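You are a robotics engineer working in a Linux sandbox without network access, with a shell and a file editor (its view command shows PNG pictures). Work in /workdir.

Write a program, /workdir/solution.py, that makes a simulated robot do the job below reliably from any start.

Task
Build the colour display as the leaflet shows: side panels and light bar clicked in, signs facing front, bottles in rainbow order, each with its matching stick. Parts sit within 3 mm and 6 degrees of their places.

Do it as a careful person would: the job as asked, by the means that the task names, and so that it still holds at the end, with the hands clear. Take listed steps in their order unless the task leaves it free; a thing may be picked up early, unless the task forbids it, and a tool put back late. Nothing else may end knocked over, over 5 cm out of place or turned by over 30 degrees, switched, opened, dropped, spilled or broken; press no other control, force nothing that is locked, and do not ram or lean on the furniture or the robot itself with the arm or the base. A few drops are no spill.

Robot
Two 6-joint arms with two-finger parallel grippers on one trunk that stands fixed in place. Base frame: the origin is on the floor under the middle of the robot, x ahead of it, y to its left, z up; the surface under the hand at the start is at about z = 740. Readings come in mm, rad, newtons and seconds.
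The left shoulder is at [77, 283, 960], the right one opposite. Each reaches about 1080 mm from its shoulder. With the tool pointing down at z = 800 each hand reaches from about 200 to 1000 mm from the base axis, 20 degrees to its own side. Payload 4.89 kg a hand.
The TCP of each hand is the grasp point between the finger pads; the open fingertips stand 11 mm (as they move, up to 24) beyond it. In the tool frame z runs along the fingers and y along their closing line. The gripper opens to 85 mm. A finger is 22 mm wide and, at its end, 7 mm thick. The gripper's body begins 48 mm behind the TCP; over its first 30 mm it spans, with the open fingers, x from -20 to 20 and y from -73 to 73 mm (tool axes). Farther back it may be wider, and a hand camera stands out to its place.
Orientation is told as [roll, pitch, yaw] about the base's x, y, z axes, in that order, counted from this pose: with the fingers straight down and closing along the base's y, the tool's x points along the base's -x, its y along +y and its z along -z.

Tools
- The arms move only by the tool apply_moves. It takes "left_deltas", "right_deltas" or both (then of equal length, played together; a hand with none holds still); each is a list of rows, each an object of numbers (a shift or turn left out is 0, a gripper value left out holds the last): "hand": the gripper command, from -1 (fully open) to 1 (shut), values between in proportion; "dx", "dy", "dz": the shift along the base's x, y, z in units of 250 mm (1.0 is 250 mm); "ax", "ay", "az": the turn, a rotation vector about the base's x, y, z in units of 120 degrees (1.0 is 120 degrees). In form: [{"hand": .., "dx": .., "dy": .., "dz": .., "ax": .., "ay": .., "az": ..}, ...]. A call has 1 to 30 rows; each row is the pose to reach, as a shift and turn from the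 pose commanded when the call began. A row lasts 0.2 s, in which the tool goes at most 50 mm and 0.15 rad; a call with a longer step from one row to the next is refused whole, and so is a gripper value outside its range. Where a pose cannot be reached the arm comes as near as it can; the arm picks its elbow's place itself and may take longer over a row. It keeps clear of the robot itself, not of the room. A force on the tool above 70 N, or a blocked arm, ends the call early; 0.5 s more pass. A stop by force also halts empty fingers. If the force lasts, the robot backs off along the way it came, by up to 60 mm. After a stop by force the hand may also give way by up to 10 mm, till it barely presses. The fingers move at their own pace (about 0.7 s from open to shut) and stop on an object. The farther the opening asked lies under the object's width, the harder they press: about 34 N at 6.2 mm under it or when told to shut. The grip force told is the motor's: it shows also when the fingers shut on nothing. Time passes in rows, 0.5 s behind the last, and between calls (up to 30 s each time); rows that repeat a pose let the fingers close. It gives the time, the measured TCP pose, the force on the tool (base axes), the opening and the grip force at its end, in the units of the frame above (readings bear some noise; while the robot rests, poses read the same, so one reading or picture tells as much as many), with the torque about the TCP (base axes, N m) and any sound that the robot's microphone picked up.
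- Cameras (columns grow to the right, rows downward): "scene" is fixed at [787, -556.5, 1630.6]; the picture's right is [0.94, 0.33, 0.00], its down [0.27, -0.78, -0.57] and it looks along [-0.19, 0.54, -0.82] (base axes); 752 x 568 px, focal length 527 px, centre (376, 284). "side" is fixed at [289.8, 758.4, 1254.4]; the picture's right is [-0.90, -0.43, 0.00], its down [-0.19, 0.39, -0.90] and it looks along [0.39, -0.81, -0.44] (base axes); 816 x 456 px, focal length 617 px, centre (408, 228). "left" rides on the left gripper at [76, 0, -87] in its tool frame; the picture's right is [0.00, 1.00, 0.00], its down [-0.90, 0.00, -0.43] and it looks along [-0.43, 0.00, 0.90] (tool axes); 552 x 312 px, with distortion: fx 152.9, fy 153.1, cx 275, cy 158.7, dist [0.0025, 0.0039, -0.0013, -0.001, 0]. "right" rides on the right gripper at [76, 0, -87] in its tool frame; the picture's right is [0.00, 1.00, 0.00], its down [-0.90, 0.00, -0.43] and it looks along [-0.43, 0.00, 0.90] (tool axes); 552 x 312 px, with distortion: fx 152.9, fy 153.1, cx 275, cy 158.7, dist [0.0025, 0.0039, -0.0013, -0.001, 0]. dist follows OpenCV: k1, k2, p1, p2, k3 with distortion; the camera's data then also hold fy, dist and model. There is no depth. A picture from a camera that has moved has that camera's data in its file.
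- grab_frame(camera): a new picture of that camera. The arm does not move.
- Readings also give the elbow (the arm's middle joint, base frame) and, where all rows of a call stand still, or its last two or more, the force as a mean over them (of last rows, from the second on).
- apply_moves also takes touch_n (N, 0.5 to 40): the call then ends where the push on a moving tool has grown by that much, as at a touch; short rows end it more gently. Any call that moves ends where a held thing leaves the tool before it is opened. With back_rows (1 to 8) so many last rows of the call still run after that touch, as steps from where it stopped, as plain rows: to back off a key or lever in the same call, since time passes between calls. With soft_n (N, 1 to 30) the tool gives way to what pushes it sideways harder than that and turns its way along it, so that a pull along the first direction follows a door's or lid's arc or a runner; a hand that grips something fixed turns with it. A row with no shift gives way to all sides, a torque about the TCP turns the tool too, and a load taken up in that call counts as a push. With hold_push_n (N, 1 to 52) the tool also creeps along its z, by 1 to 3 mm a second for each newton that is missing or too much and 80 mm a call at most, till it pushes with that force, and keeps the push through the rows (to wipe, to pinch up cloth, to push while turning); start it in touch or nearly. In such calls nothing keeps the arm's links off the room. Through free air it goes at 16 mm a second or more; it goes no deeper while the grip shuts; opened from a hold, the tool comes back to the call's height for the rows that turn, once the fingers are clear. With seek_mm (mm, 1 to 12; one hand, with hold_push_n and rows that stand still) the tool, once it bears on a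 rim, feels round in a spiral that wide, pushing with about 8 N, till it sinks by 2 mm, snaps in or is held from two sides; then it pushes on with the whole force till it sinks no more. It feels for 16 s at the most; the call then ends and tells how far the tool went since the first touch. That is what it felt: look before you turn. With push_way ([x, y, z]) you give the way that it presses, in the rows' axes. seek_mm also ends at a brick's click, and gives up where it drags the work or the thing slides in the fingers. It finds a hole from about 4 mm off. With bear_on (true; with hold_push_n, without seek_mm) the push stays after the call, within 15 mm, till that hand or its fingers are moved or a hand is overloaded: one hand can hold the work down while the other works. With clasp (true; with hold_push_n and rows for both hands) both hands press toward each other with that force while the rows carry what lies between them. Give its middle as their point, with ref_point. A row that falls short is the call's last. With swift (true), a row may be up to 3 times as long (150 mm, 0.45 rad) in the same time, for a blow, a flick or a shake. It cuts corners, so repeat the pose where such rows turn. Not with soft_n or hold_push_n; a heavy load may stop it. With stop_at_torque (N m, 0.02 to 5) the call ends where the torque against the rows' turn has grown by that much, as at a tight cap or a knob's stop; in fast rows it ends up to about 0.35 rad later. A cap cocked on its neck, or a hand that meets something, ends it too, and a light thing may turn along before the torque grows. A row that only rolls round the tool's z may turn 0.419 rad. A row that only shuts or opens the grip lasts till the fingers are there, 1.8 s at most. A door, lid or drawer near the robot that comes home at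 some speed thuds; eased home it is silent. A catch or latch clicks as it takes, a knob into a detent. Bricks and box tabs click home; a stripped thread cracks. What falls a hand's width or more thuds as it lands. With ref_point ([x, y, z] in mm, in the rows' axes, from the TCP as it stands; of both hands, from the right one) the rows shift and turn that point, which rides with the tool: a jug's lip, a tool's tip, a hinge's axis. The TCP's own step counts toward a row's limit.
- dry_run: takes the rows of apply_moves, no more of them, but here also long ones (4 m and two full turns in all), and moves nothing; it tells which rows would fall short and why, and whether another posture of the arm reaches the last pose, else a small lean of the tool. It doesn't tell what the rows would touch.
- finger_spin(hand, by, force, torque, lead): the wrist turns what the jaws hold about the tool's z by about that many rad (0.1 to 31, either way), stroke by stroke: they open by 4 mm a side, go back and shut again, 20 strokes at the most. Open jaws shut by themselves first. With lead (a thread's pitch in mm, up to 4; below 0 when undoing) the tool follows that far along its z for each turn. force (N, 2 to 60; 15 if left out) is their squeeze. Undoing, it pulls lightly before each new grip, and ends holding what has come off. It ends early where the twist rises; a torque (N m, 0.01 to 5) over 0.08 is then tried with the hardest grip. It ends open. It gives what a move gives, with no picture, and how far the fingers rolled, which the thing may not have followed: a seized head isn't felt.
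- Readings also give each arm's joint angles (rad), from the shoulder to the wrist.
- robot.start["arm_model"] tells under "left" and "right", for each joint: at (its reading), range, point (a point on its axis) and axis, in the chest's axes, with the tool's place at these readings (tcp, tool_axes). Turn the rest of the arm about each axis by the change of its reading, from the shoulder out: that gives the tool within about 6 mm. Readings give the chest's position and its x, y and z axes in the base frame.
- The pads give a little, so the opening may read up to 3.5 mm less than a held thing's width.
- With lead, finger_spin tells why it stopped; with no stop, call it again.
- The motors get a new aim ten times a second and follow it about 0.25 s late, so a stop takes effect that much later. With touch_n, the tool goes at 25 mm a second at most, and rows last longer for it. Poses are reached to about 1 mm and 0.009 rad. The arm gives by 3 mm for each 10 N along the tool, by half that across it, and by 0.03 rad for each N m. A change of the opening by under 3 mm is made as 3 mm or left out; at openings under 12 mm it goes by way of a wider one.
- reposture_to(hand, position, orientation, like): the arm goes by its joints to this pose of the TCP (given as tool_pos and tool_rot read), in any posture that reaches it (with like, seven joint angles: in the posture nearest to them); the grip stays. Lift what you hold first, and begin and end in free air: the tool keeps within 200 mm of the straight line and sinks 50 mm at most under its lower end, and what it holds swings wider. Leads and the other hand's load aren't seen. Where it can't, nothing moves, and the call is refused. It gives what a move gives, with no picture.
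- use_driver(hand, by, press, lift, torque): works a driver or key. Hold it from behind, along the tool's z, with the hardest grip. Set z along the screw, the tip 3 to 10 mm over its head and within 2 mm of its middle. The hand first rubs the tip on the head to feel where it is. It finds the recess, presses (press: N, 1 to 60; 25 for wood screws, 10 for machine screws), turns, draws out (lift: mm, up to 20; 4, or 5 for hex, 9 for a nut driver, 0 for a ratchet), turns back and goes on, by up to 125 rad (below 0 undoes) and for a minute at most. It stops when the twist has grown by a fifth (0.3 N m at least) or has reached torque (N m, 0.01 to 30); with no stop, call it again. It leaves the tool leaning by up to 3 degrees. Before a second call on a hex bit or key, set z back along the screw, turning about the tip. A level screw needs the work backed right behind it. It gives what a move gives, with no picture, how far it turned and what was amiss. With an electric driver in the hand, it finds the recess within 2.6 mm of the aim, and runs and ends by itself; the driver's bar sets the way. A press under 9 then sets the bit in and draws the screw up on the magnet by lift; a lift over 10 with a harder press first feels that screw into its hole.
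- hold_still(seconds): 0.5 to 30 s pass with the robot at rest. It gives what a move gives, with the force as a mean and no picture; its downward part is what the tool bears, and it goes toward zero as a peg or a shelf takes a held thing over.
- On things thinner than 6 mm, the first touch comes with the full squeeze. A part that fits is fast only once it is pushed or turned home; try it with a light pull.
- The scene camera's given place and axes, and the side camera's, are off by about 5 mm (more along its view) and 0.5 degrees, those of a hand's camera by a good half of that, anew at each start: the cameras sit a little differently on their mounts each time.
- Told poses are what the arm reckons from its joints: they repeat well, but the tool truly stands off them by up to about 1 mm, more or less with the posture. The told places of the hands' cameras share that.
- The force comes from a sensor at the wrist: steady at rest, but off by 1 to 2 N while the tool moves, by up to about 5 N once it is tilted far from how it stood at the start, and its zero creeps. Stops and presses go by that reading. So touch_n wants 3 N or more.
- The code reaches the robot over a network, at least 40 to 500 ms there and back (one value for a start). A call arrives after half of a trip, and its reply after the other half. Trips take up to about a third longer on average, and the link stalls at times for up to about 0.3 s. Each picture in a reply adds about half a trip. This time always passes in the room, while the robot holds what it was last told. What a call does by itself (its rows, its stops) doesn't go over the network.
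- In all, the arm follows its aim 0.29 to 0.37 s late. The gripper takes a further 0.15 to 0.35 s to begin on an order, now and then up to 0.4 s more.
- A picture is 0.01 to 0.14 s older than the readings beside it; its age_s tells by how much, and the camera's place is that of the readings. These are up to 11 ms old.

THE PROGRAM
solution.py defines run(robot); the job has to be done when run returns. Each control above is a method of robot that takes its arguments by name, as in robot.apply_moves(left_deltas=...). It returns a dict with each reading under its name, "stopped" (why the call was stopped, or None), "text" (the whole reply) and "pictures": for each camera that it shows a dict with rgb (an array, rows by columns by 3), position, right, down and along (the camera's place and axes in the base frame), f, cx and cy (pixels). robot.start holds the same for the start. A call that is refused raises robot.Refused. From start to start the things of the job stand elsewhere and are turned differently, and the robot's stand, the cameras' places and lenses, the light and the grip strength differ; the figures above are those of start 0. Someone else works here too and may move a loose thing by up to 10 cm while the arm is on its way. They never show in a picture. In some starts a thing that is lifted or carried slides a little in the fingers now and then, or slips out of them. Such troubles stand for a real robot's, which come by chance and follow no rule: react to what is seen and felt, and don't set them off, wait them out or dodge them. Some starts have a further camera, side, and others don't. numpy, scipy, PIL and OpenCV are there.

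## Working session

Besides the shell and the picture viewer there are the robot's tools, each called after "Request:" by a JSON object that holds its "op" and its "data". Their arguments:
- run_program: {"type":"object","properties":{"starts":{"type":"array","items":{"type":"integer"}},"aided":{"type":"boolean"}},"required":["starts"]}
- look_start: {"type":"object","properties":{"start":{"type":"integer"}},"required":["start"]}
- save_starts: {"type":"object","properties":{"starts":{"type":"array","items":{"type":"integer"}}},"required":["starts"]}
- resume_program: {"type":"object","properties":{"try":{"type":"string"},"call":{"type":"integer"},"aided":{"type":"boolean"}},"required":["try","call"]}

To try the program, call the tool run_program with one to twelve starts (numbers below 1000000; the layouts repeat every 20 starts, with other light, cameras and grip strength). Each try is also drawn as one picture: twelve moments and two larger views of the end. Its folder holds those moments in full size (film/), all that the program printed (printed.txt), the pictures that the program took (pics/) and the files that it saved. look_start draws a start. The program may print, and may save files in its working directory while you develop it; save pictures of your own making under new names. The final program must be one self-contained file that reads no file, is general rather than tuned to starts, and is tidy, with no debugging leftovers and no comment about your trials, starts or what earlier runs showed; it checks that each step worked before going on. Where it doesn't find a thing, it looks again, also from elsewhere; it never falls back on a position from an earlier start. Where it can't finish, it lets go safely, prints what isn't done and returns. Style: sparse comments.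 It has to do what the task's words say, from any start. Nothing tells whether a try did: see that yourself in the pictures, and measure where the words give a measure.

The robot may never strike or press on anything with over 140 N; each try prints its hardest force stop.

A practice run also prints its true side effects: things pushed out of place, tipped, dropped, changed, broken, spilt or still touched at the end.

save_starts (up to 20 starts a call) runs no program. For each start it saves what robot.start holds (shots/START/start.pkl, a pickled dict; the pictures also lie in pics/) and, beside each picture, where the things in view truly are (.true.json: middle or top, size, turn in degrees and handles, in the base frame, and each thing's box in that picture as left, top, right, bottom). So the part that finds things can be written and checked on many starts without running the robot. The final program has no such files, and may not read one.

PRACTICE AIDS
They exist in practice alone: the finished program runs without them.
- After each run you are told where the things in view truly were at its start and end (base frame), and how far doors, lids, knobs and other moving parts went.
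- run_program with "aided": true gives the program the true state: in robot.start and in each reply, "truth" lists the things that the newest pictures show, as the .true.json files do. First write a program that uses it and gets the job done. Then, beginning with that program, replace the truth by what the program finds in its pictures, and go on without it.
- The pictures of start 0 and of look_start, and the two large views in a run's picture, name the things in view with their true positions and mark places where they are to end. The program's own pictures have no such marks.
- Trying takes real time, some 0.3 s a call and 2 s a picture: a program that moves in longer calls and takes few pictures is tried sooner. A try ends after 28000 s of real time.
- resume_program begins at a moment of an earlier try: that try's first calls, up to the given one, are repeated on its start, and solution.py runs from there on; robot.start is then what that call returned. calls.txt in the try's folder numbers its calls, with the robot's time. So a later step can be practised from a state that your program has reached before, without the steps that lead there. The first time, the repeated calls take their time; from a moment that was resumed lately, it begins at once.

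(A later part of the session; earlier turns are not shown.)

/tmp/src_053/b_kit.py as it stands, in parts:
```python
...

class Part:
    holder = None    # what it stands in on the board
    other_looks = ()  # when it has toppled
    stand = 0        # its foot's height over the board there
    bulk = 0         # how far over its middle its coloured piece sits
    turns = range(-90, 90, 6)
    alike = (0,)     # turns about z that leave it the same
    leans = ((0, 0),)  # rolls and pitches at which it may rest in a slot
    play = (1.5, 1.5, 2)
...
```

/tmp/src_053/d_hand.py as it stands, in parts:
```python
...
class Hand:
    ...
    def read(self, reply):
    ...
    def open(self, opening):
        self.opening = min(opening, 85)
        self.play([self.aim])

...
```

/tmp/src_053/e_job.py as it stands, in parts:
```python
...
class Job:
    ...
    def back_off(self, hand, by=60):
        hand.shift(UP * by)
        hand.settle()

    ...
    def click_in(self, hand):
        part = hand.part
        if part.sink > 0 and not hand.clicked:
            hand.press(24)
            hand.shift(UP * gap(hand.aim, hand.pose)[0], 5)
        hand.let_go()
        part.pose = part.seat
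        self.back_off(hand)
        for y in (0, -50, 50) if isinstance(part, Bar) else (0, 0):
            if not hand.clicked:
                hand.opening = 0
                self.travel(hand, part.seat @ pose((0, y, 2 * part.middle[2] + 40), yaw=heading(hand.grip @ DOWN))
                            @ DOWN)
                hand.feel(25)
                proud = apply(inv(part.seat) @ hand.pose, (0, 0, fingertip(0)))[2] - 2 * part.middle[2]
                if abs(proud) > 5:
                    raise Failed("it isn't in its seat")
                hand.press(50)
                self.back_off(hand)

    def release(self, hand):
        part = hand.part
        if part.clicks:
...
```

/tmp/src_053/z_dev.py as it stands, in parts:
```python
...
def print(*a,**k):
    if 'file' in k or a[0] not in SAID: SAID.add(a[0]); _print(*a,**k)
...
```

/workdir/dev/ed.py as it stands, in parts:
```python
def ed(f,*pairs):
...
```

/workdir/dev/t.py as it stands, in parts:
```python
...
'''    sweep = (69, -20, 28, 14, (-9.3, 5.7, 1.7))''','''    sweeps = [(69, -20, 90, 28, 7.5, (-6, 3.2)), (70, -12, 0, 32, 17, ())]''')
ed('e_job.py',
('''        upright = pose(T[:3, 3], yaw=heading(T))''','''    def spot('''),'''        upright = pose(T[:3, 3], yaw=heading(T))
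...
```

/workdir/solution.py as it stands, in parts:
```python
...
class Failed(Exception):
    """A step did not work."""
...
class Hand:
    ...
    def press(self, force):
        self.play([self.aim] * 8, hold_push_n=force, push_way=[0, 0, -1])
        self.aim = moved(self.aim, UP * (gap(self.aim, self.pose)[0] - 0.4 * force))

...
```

View /workdir/v/a.png

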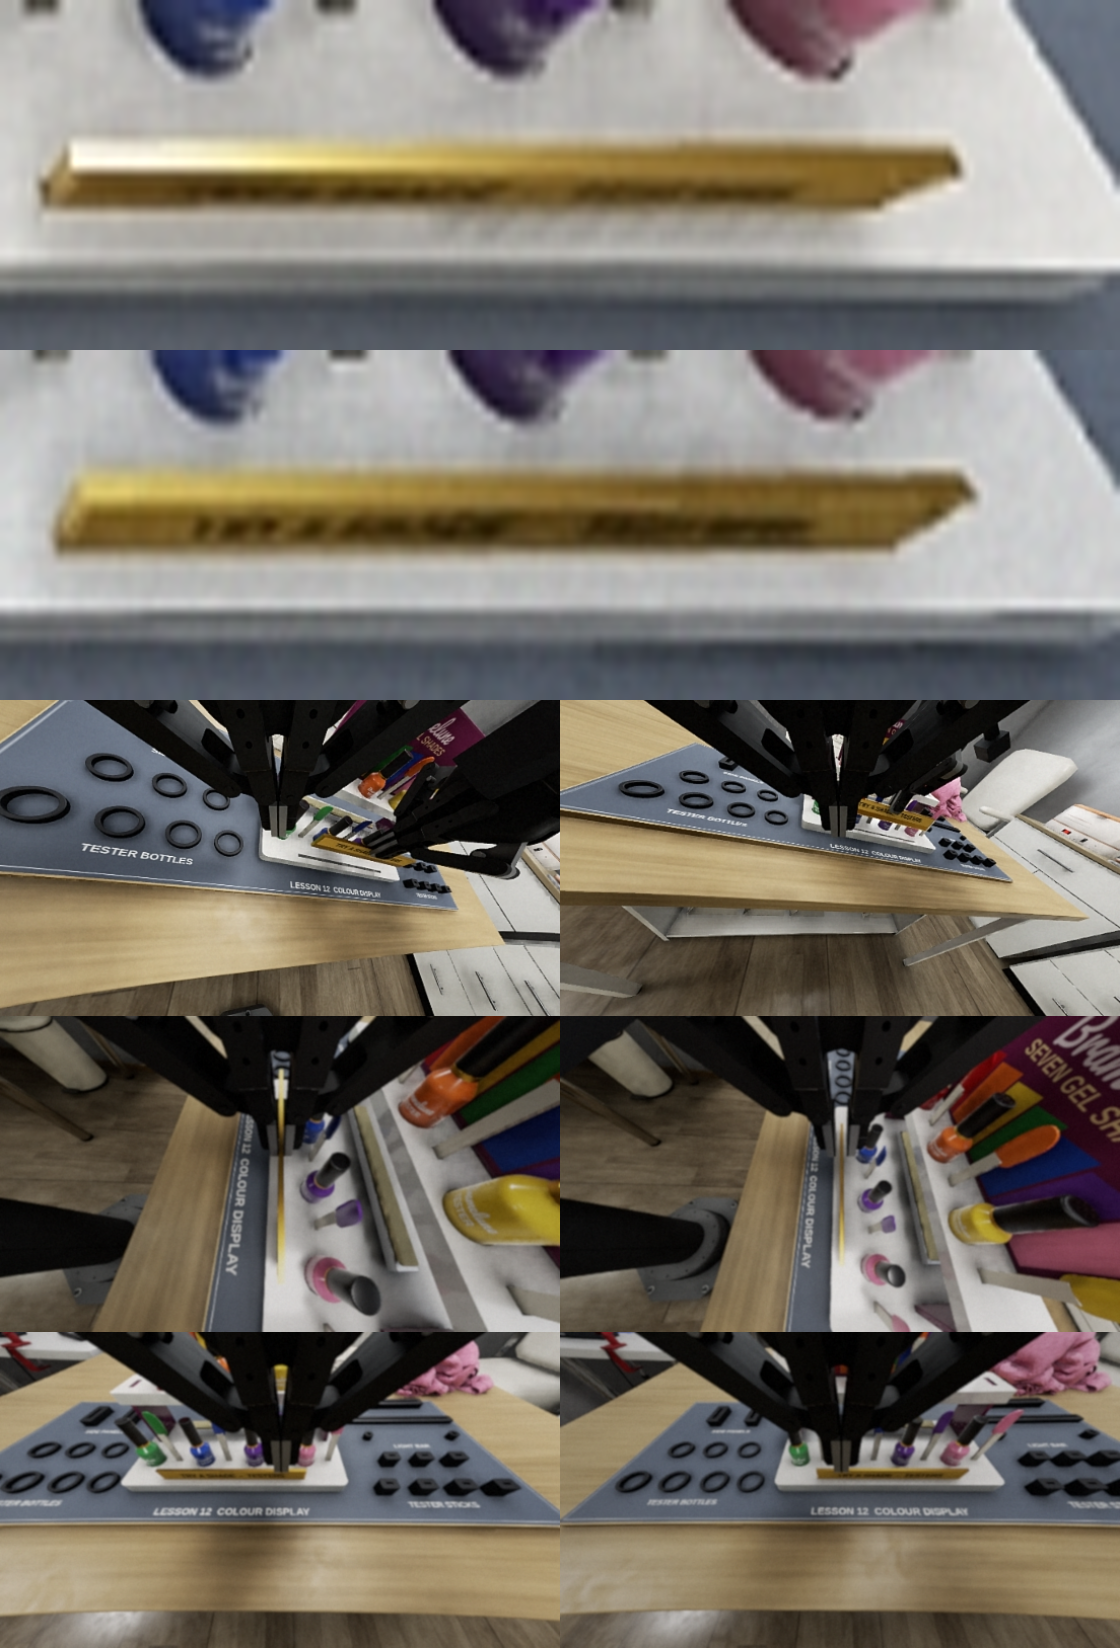

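```bash
cd /workdir; tail -n +24 src/a_geo.py; cat src/c_vis.py
```

```text
# ---------------------------------------------------------------- poses

def pose(at=(0, 0, 0), roll=0, pitch=0, yaw=0):
    T = np.eye(4)
    T[:3, :3] = Rotation.from_euler("xyz", [roll, pitch, yaw], degrees=True).as_matrix()
    T[:3, 3] = at
    return T


def moved(T, shift=(0, 0, 0), turn=(0, 0, 0)):
    """T shifted, and turned about its own origin, in the outer frame's axes."""
    T = T.copy()
    T[:3, 3] += shift
    T[:3, :3] = Rotation.from_rotvec(turn).as_matrix() @ T[:3, :3]
    return T


def gap(A, B):
    """The shift and the turn that lead from A to B."""
    return B[:3, 3] - A[:3, 3], Rotation.from_matrix(B[:3, :3] @ A[:3, :3].T).as_rotvec()


def nudge(x):
    """Poses from shifts and rotation vectors in degrees."""
    T = np.tile(np.eye(4), (*x.shape[:-1], 1, 1))
    T[..., :3, :3] = Rotation.from_rotvec(np.radians(x[..., 3:6])).as_matrix()
    T[..., :3, 3] = x[..., :3]
    return T


def apply(T, points):
    return np.asarray(points) @ T[:3, :3].T + T[:3, 3]


def heading(T):
    return np.degrees(np.arctan2(T[1, 0] - T[0, 1], T[0, 0] + T[1, 1]))


def tilt(T):
    return np.degrees(np.arccos(np.clip(T[2, 2], -1, 1)))


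def unit(v):
    return v / (norm(v, axis=-1, keepdims=True) + 1e-9)


def dot(a, b):
    return (a * b).sum(-1)


# ---------------------------------------------------------------- shapes

class Solid:
    """A convex piece of one colour. Edge samples hold point, direction and both faces' normals."""

    def __init__(self, colour, points):
        self.colour = colour
        hull = ConvexHull(np.array(points, float))
        self.corners = hull.points[hull.vertices]
        self.faces = hull.points[hull.simplices]
        self.planes = np.unique(hull.equations.round(5), axis=0)
        edges = []
        for i, (corners, others) in enumerate(zip(hull.simplices, hull.neighbors)):
            for k, j in enumerate(others):
                n, m = hull.equations[[i, j], :3]
                if j > i and n @ m < 0.9999:
                    edges += edge(*hull.points[np.delete(corners, k)], n, m)
        self.edges = np.array(edges)


def edge(a, b, n, m):
    count = int(np.ceil(min(norm(b - a) / 2, 8 + norm(b - a) / 6)))
    return [(a + (b - a) * (i + 0.5) / count, unit(b - a), n, m) for i in range(count)]


def grid(xs, ys, zs):
    return np.stack(np.meshgrid(xs, ys, zs), -1).reshape(-1, 3).astype(float)


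def box(colour, xs, ys, zs):
    return Solid(colour, grid(xs, ys, zs))


def slab(colour, depth, width, zs):
    return box(colour, (-depth / 2, depth / 2), (-width / 2, width / 2), zs)


def circle(x, y, r, z, count=20):
    turns = np.arange(count) * 2 * np.pi / count
    return [(x + r * np.cos(a), y + r * np.sin(a), z) for a in turns]


def oblong(x, y, depth, width, z):
    return [(x + a * depth / 2, y + b * width / 2, z) for a, b in ((1, 1), (-1, 1), (-1, -1), (1, -1))]


def turned(colour, profile, y=0):
    return Solid(colour, [p for r, z in profile for p in circle(0, y, r, z)])


def plate(depth, width, height, r):
    corners = oblong(0, 0, depth - 2 * r, width - 2 * r, 0)
    return Solid("white", [p for x, y, _ in corners for z in (0, height) for p in circle(x, y, r, z, 12)])


class Shape:
    """Convex solids, the outlines of holes in their top, and marks to know it by.

    A mark is a colour, a weight (below 0 where that colour must not show) and points.
    """

    def __init__(self, solids, marks=(), holes=()):
        self.solids, self.marks = solids, marks
        rims = []
        for outline in map(np.array, holes):
            for a, b in zip(outline, np.roll(outline, -1, 0)):
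                rims += edge(a, b, UP, np.cross(UP, unit(b - a)))
        self.rims = np.array(rims).reshape(-1, 4, 3)
        skin = []
        for a, b, c in np.concatenate([s.faces for s in solids]):
            u = np.linspace(0, 1, int(max(norm(b - a), norm(c - a)) / 2.5) + 2)[:, None, None]
            v = np.linspace(0, 1, int(norm(c - b) / 2.5) + 2)[:, None]
            skin.append((a + u * (b - a + v * (c - b))).reshape(-1, 3))
        skin = np.concatenate([s.corners for s in solids] + skin)
        self.skin = skin[np.unique(np.round(skin / 2) @ [1e6, 1e3, 1], return_index=True)[1]]


def fingertip(width):
    """How far the fingers reach beyond the TCP."""
    return np.sqrt(57.5 ** 2 - (width / 2 - 5.5) ** 2) - 33


@lru_cache(maxsize=None)
def gripper(width):
    h, t = width / 2, fingertip(width)
    finger = [(h, t), (h + 7, t), (h + 11, t - 6), (h + 11, t - 42), (h, t - 42)]
    links = [(h, t - 39), (h + 13, t - 39), (h + 30, t - 46), (61 + h / 4, -62 - h / 2), (5, -80)]
    solids = [Solid(None, [(x, side * y, z) for y, z in outline for x in (-half, half)])
              for outline, half in ((finger, 11), (links, 19)) for side in (-1, 1)]
    return Shape(solids + [
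        slab(None, 40, 44, (-80, -47)), turned(None, [(28, -60), (39, -80), (45, -200)]),
        box(None, (-56, -30), (-16, 16), (-120, -82)), box(None, (62, 102), (-24, 24), (-122, -80))])


# ---------------------------------------------------------------- seeing

# hue, its spread, least saturation, least and most brightness
TINTS = {
    "red": (356, 10, 0.5, 25, 999), "orange": (19, 10, 0.56, 45, 999), "yellow": (51, 12, 0.52, 60, 999),
    "green": (133, 28, 0.32, 20, 999), "blue": (226, 14, 0.46, 30, 999), "purple": (272, 18, 0.36, 25, 999),
    "pink": (328, 20, 0.22, 90, 999), "plum": (326, 16, 0.3, 25, 240), "gold": (40, 12, 0.56, 30, 999),
    "brass": (38, 14, 0, 0, 999),
}


def ramp(value, middle, width):
    return np.clip(0.5 + (value - middle) / width, 0, 1)


def sample(image, uv, method=cv2.INTER_LINEAR):
    flat = uv.reshape(-1, 2).astype(np.float32)
    rows = np.resize(flat, (len(flat) // 1024 + 1, 1024, 2))
    out = cv2.remap(image, rows, None, method).astype(np.float32)
    return out.reshape(-1, *image.shape[2:])[:len(flat)].reshape(*uv.shape[:-1], *image.shape[2:])


class View:
    """A picture from a hand's camera, with the grippers as they stood."""

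    def __init__(self, picture, hand, grippers):
        self.hand, self.grippers = hand, grippers
        self.rgb = np.array(picture["rgb"], np.uint8)
        self.told = pose(picture["position"])
        self.told[:3, :3] = Rotation.from_matrix(
            np.array([picture[k] for k in ("right", "down", "along")]).T).as_matrix()
        self.focal = np.array([picture["f"], picture.get("fy", picture["f"])])
        self.centre = np.array([picture["cx"], picture["cy"]]) - 0.5
        self.dist = picture.get("dist", [0] * 5)
        self.dazzled = (self.rgb.min(2) > 245).mean() > 0.25
        self.maps = {}

    @property
    def pose(self):
        return self.told @ self.hand.mount

    def pixels(self, points):
        """Where points given in the camera's frame show."""
        k1, k2, p1, p2, k3 = self.dist
        x, y = (np.clip(points[..., i] / np.maximum(points[..., 2], 1e-3), -2.5, 2.5) for i in (0, 1))
        r = x * x + y * y
        s = np.maximum(1 + r * (k1 + r * (k2 + r * k3)), 0.8) + 2 * (p1 * y + p2 * x)
        return np.stack([x * s + p2 * r, y * s + p1 * r], -1) * self.focal + self.centre

    def project(self, points):
        return self.pixels(apply(inv(self.pose), points))

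    def likeness(self, colour):
        """For each pixel, from 0 to 255, how much it looks like that colour."""
        if colour not in self.maps:
            rgb = cv2.GaussianBlur(np.float32(self.rgb), (0, 0), 0.6) * np.float32(self.hand.balance)
            hue, sat, value = cv2.split(cv2.cvtColor(rgb, cv2.COLOR_RGB2HSV))
            if colour in TINTS:
                middle, spread, pale, dark, bright = TINTS[colour]
                like = (ramp(spread, abs((hue - middle + 180) % 360 - 180), 6) * ramp(sat, pale, 0.16)
                        * ramp(value, dark, 20) * ramp(bright, value, 40))
                if colour == "pink":
                    like *= ramp(0.6, sat, 0.12)
                if colour == "brass":
                    like = ramp(ndimage.white_tophat(like * sat, 11), 0.3, 0.2)
            elif colour == "cream":
                like = ramp(20, abs(hue - 54), 10) * ramp(0.08, abs(sat - 0.13), 0.04) * ramp(value, 160, 40)
            elif colour == "black":
                like = ramp(60, value, 40)
            else:
                like = ramp(0.26, sat, 0.12) * ramp(rgb[..., 0] / np.percentile(rgb.min(2), 98), 0.7, 0.16)
            self.maps[colour] = np.uint8(255 * like)
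        return self.maps[colour]

    def cover(self, things, margin):
        mask = np.zeros(self.rgb.shape[:2], np.uint8)
        for shape, T in things:
            for solid in shape.solids:
                points = apply(inv(self.pose) @ T, solid.corners)
                if points[:, 2].min() > 3:
                    cv2.fillConvexPoly(mask, cv2.convexHull(self.pixels(points).round().astype(np.int32)), 1)
        return cv2.dilate(mask, np.ones((2 * margin + 1,) * 2, np.uint8)) > 0


def hidden(points, eye, solid, margin):
    """Which points the solid, grown by the margin, hides from the eye."""
    normals, offsets = solid.planes[:, :3], solid.planes[:, 3] - margin
    start, rate = normals @ eye + offsets, (points - eye) @ normals.T
    if start.max() < 0:
        return np.zeros(len(points), bool)
    cross = -start / np.where(abs(rate) < 1e-9, 1e-9, rate)
    return np.where(rate <= -1e-9, cross, 0).max(1) < np.where(rate > -1e-9, cross, 1).min(1).clip(max=1)


def outline(view, shape, T, others):
    """The shape's edge samples that this view should show: colour, point, direction, way out."""
    eye = apply(inv(T), view.pose[:3, 3])
    groups = []
    for solid in shape.solids:
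        point, along, n, m = solid.edges.transpose(1, 0, 2)
        a, b = dot(n, unit(eye - point)), dot(m, unit(eye - point))
        keep = a * b < 0
        if solid.colour == "white":
            facing = np.where(a[:, None] > 0, n, m)
            keep &= (abs(facing[:, 2]) > 0.9) | (facing @ T[2, :3] > 0.7)
        if solid.colour:
            groups.append((solid, point[keep], along[keep], unit(n + m)[keep]))
    if len(shape.rims) and eye[2] > 40:
        groups.append((shape.solids[0], shape.rims[:, 0], shape.rims[:, 1], shape.rims[:, 3]))
    screens = [(*o, 1.5) for o in others] + [(*g, 2) for g in view.grippers]
    for owner, point, along, out in groups:
        uv = view.project(apply(T, point))
        keep = ((uv > 6) & (uv < np.array(view.rgb.shape[1::-1]) - 7)).all(1)
        for solid in shape.solids:
            if solid is not owner:
                keep &= ~hidden(point, eye, solid, 0.3 if solid.colour == owner.colour else -0.3)
        for screen, S, margin in screens:
            local, local_eye = apply(inv(S) @ T, point), apply(inv(S), view.pose[:3, 3])
            for solid in screen.solids:
                keep[keep] = ~hidden(local[keep], local_eye, solid, margin)
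        if keep.any():
            yield owner.colour, point[keep], along[keep], out[keep]


def find_edges(view, samples, C, reach):
    """Seeks each sample's edge within reach (pixels); C leads from the shape's frame to the camera's."""
    steps = np.arange(-reach - 2.5, reach + 2.51, 0.25)
    found = [np.zeros((0, 8))]
    for colour, point, along, out in samples:
        uv = view.pixels(apply(C, point))
        tangent = unit(view.pixels(apply(C, point + 0.1 * along)) - uv)
        normal = tangent[:, ::-1] * [1, -1]
        normal *= np.sign(dot(view.pixels(apply(C, point + 0.1 * out)) - uv, normal))[:, None]
        line = uv[:, None] + steps[:, None] * normal[:, None]
        rgb = sum(sample(view.rgb, line + k * tangent[:, None], method=cv2.INTER_CUBIC) for k in (-0.7, 0, 0.7)) / 3
        slope = -4 * ndimage.gaussian_filter1d(rgb, 2, axis=1, order=1)[:, 8:-8]
        if colour == "white":
            strength = slope.mean(2)
        else:
            strength = dot(slope, unit(rgb[:, 6:-10] - rgb[:, 16:])) / 1.7
        merit = strength * np.exp(-0.4 * (steps[8:-8] / reach) ** 2)
        if colour in TINTS or colour == "black":
            like = sample(view.likeness(colour), line) / 255
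            merit *= np.clip(np.maximum(like[:, :-16], like[:, 4:-12]) - 0.7 * like[:, 16:], 0.2, 1)
        rows, best = np.arange(len(uv)), merit[:, 1:-1].argmax(1) + 1
        for _ in range(3):
            best = np.clip(best + np.stack([strength[rows, best + k] for k in (-1, 0, 1)]).argmax(0) - 1,
                           1, merit.shape[1] - 2)
        a, b, c = (strength[rows, best + k] for k in (-1, 0, 1))
        offset = steps[8 + best] + np.clip(0.125 * (a - c) / (a - 2 * b + c - 1e-6), -0.2, 0.2)
        weight = ramp(merit[rows, best], 6, 8) * (b >= a) * (b >= c)
        found.append(np.c_[point, uv + offset[:, None] * normal, normal, weight])
    return np.concatenate(found)


def fit(views, samples, placing, spread, reaches):
    """Finds the x (prior: 0 +- spread) for which placing(x), one matrix a view, lays the samples on edges.

    Gives x and the share of the samples that then lie on one.
    """
    spread = np.append(spread, 0.3) + 1e-4
    x = np.zeros(len(spread))

    def misses(x):
        # the last unknown is how much blur fattens the thing
        return np.concatenate([dot(v.pixels(apply(C, e[:, :3])) - e[:, 3:5], e[:, 5:7]) + x[-1]
                               for v, C, e in zip(views, placing(x[:-1]), edges)])

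    for reach in reaches:
        edges = [find_edges(v, s, C, reach) for v, s, C in zip(views, samples, placing(x[:-1]))]
        trust = np.concatenate(edges)[:, 7]
        miss = misses(x)
        slopes = np.stack([(misses(x + d) - miss) / 1e-3 for d in 1e-3 * np.eye(len(x))], 1)
        for _ in range(4):
            weight = 3 * trust / (1 + (miss / (0.25 * reach)) ** 2)
            x = x - np.linalg.solve(slopes.T * weight @ slopes + np.diag(spread ** -2),
                                    slopes.T @ (weight * miss) + x / spread ** 2)
            miss = misses(x)
    return x[:-1], (trust * (abs(miss) < 0.8)).sum() / (len(miss) + 5)


def refine(shape, T, views, others, spread, about=None, reaches=(4, 2.5, 1.5, 1.5)):
    """Fits a pose to the pictures' edges; spread (mm, degrees) is in the axes of the frame `about`."""
    about = T if about is None else about
    cameras = [inv(v.pose) @ about for v in views]
    rest = inv(about) @ T
    samples = [list(outline(v, shape, T, others)) for v in views]
    x, share = fit(views, samples, lambda x: np.array(cameras) @ nudge(x) @ rest, spread, reaches)
    return about @ nudge(x) @ rest, share


def shows_lettering(T, views):
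    """Whether the front sign, posed so, has its lettering toward the cameras."""
    lines = [apply(T, grid(-2, across(60, 120), z)) for z in (12, 18, 23.5)]
    under, text, over = (np.reshape([sample(v.rgb[..., 0], v.project(points)) for v in views], (-1, 30)).mean(1)
                         for points in lines)
    return np.median(text / (np.minimum(under, over) + 1)) < 0.91


def shows_holes(T, views):
    """The share of the holes' rims that show where this pose of the shelf has them."""
    rims = [list(outline(v, SHELF, T, []))[1:] for v in views]
    return fit(views, rims, lambda x: [inv(v.pose) @ T for v in views], (), (1.5,))[1]


def favour_first(fits, by=0.15):
    """The first of these fits, unless another is clearly better."""
    return max(fits, key=lambda f: f[1] + by * (f is fits[0]))


def calibrate(hand, views, T):
    """Finds how the camera truly sits on the hand, and the base's pose with it."""
    for reaches in ((7, 5, 4), (3, 2, 1.5, 1.5)):
        cameras = np.array([inv(v.pose) @ T for v in views])
        samples = [list(outline(v, BASE, T, [])) for v in views]
        x, share = fit(views, samples, lambda x: inv(nudge(x[:6])) @ cameras @ nudge(x[6:]),
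                       [4, 4, 4, 0.5, 0.5, 0.5, 8, 8, 8, 0, 0, 3], reaches)
        hand.mount, T = hand.mount @ nudge(x[:6]), T @ nudge(x[6:])
    top = apply(T, BASE.marks[0][2])
    white = np.concatenate([sample(v.rgb, v.project(top)) for v in views])
    white = np.median(white[white.min(1) > 120], axis=0)
    hand.balance = white.mean() / white
    return T, share


class Evidence:
    """Rates poses of a shape by its marks' colours.

    What grippers and known things cover doesn't count, nor what the evidence from `before` shows as well.
    """

    def __init__(self, shape, views, others, before=None):
        self.shape, self.views, self.before, self.maps = shape, views, before, {}
        for view, colour in product(views, {mark[0] for mark in shape.marks}):
            alike = [o for o in others if colour == "white" or o[0].solids[0].colour != "white"]
            free = ~(view.cover(view.grippers, 2) | view.cover(alike, 1))
            if view.dazzled:
                free = free * (0 if colour in ("white", "cream") else 0.3)
            self.maps[view, colour] = np.uint8(np.dstack([view.likeness(colour) * free, 255 * free]))

    def seen(self, colour, points):
        """Summed likeness and summed weight at the points; near views count more."""
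        total = 0
        for view in self.views:
            local = apply(inv(view.pose).astype(np.float32), points.astype(np.float32))
            weight = np.minimum(1, 220 ** 2 / dot(local, local))[..., None]
            total = total + weight * sample(self.maps[view, colour], view.pixels(local))
        return total / 255

    def rate(self, poses):
        """About 1 for a perfect match, 0 for none."""
        score = 0
        for colour, weight, points in self.shape.marks:
            total = self.seen(colour, points @ poses[:, :3, :3].transpose(0, 2, 1) + poses[:, None, :3, 3]).mean(1)
            score = score + weight * total[:, 0] / (total[:, 1] + 0.05 * len(self.views))
        score = score / sum(max(mark[1], 0) for mark in self.shape.marks)
        return score - self.before.rate(poses).clip(0) if self.before else score

    def promise(self, places):
        """How much each place looks like the first mark."""
        batches = np.array_split(places, len(places) // 30000 + 1)
        total = np.concatenate([self.seen(self.shape.marks[0][0], batch) for batch in batches])
        likeness = total[:, 0] / (total[:, 1] + 0.1 * len(self.views))
        return likeness - 0.7 * self.before.promise(places) if self.before else likeness

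    def climb(self, T, spread, about=None):
        """The best pose near T, and its rating."""
        about = moved(T, T[:3, :3] @ self.shape.marks[0][2].mean(0)) if about is None else about
        rest, rng = inv(about) @ T, np.random.default_rng(0)
        middle, spread = np.zeros(6), np.array(spread, float)
        for _ in range(6):
            tries = middle + spread * rng.normal(size=(200, 6))
            best = tries[np.argsort(-self.rate(about @ nudge(tries) @ rest))[:25]]
            middle, spread = best.mean(0), 0.7 * best.std(0) + 0.3 * spread
        T = about @ nudge(middle) @ rest
        return T, self.rate(T[None])[0]

    def roam(self, T, rating):
        """Climbs on from a rated pose, at first in steps that suit the shape's size."""
        step, roamed = np.repeat([np.ptp(self.shape.skin) / 50, 5], 3), (T, rating)
        for steps in (4, 4, 4, 2, 1):
            roamed = self.climb(roamed[0], steps * step)
        return favour_first([(T, rating), roamed], 0.02)

    def search(self, places, attitudes, spread):
        """Likely poses, best first; places are where the first mark's middle may be."""
        points, likeness = self.shape.marks[0][2], self.promise(places)
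        places = places[np.argsort(-likeness)[:np.clip((likeness > 0.4).sum(), 200, 60000 // len(attitudes))]]
        poses = np.repeat(np.array(attitudes)[:, None], len(places), 1)
        poses[..., :3, 3] = places - poses[..., :3, :3] @ points.mean(0)
        scores = np.concatenate([self.rate(batch) for batch in poses])
        poses, places, found = poses.reshape(-1, 4, 4), np.tile(places, (len(attitudes), 1)), []
        for _ in range(4):
            best = scores.argmax()
            found.append(self.climb(poses[best], spread))
            near = norm(places - places[best], axis=1) < 12 + 0.2 * np.ptp(points, axis=0).max()
            scores[near & (abs(poses[:, :3, 0] @ poses[best, :3, 0]) > 0.7)] = -1
        return sorted(found, key=lambda f: -f[1])
```

```bash
cd /workdir; python3 - <<'E'
import glob,re,collections
C=collections.Counter(); bad=[]
for f in sorted(glob.glob('runs/0[2-5]*/log.txt')):
    L=open(f).read().split('\n')
    idx=[i for i,l in enumerate(L) if ' MOUNT ' in l]+[len(L)]
    for a,b in zip(idx,idx[1:]):
        if 'panel' in L[a] or 'light bar' in L[a]:
            S=L[a:b]
            if any('TROUBLE' in l for l in S) or not any('CHECK' in l for l in S): continue
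            seq=''.join('c' if ('SAYS' in l and ('snap' in l or 'click' in l)) else 'p' if 'PRESS 24' in l else 'P' if 'PRESS' in l else 'o' if 'LETGO' in l else '' for l in S)
            k=('bar' if 'bar' in L[a] else 'panel',seq.lstrip('o') if seq.count('o')>1 else seq); C[k]+=1
            if 'c' not in seq: bad.append((f,L[a][:30],seq))
print(C); print(bad[-20:])
E
grep -h -E 'snap|click' runs/050_*/log.txt | sed -E 's/^[0-9]+//' | sort | uniq -c | sort -rn | head
```

```text
Counter({('panel', 'cpo'): 110, ('bar', 'ocP'): 34, ('bar', 'cpo'): 7, ('bar', 'cP'): 7, ('bar', 'pocP'): 5, ('panel', 'co'): 4})
[]
     13    SAYS right heard: snap
     11    SAYS left heard: snap
```

```bash
cd /workdir; grep -l ' BUG' runs/0*/log.txt; grep -h ' BUG' runs/0[3-5]*/log.txt | cut -c1-330 | sed -E 's/^[0-9]+//; s/ +/ /g' | sort | uniq -c | head; cat dev/ed.py; grep -c '' solution.py; grep -n '#' solution.py | grep -v -- '-----' | cut -c1-150
```

```text
runs/024_start35/log.txt
runs/026_start35/log.txt
def ed(f,*pairs):
    p='/workdir/src/'+f; s=open(p).read()
    for a,b in zip(pairs[::2],pairs[1::2]):
        if isinstance(a,tuple):
            assert s.count(a[0])==1,(s.count(a[0]),a[0]); i=s.index(a[0]); j=s.index(a[1],i+1) if a[1] else len(s); s=s[:i]+b+s[j:]
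        else:
            assert s.count(a)==1,(s.count(a),a); s=s.replace(a,b)
    open(p,'w').write(s)
1746
174:LEVER = 75  # a part pinched farther from its middle droops
263:    holder = None    # what it stands in on the board
264:    other_looks = ()  # when it has toppled
265:    stand = 0        # its foot's height over the board there
266:    bulk = 0         # how far over its middle its coloured piece sits
268:    alike = (0,)     # turns about z that leave it the same
269:    leans = ((0, 0),)  # rolls and pitches at which it may rest in a slot
271:    halfway = []     # grips by which it is turned over in two passes from hand to hand
273:    widest = 73      # of the pinches
274:    telling = 0.25   # the share of its edges that must show in its seat
275:    lean_in = 0      # pitch at which it is put in
276:    sink = 6         # how far under its seat it is pushed while feeling for it
277:    clearance = 10   # how much wider than it the fingers open to let go
278:    sweeps = ()      # to stand it upright: the fingertips' height, pitch and yaw, two openings, strokes along x
461:# hue, its spread, least saturation, least and most brightness
623:        # the last unknown is how much blur fattens the thing
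827:                # the arm goes on a little before it stops
921:# the leaflet leans behind the kit
927:# slant, depth, opening
943:    # ---- getting about
997:    # ---- looking
1210:    # ---- taking
1253:            # the fingers square a thin part, any other keeps its lean
1462:        # a little askew, so that half a turn of the giver's wrist stays short of its stop
1526:    # ---- putting
```

```bash
cd /workdir; python3 - <<'E'
import sys,re; sys.path.insert(0,'dev')
from ed import ed
ed('e_job.py','''                hand.press(50)
                self.back_off(hand)
''','''                hand.press(50)
                self.back_off(hand)
        if not hand.clicked:
            raise Failed("it didn't click")
''')
s=open('src/b_kit.py').read(); i=s.index('class Part:'); j=s.index('    def __init__',i)
blk=re.sub(r'(?m)^(    \w+ = .*?)\s+# ',lambda m:m[1].ljust(23)+'# ',s[i:j])
open('src/b_kit.py','w').write(s[:i]+blk+s[j:]); print(blk)
E
bash dev/mk.sh; awk 'length>120' solution.py; diff /tmp/solution_055.py solution.py -w; python3 -m pyflakes solution.py 2>&1 | head
```

```text
class Part:
    holder = None      # what it stands in on the board
    other_looks = ()   # when it has toppled
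    stand = 0          # its foot's height over the board there
    bulk = 0           # how far over its middle its coloured piece sits
    turns = range(-90, 90, 6)
    alike = (0,)       # turns about z that leave it the same
    leans = ((0, 0),)  # rolls and pitches at which it may rest in a slot
    play = (1.5, 1.5, 2)
    halfway = []       # grips by which it is turned over in two passes from hand to hand
    clicks = False
    widest = 73        # of the pinches
    telling = 0.25     # the share of its edges that must show in its seat
    lean_in = 0        # pitch at which it is put in
    sink = 6           # how far under its seat it is pushed while feeling for it
    clearance = 10     # how much wider than it the fingers open to let go
    sweeps = ()        # to stand it upright: the fingertips' height, pitch and yaw, two openings, strokes along x


1748 solution.py
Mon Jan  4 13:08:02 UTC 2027
1604a1605,1606
>         if not hand.clicked:
>             raise Failed("it didn't click")
python3.13: No module named pyflakes
```

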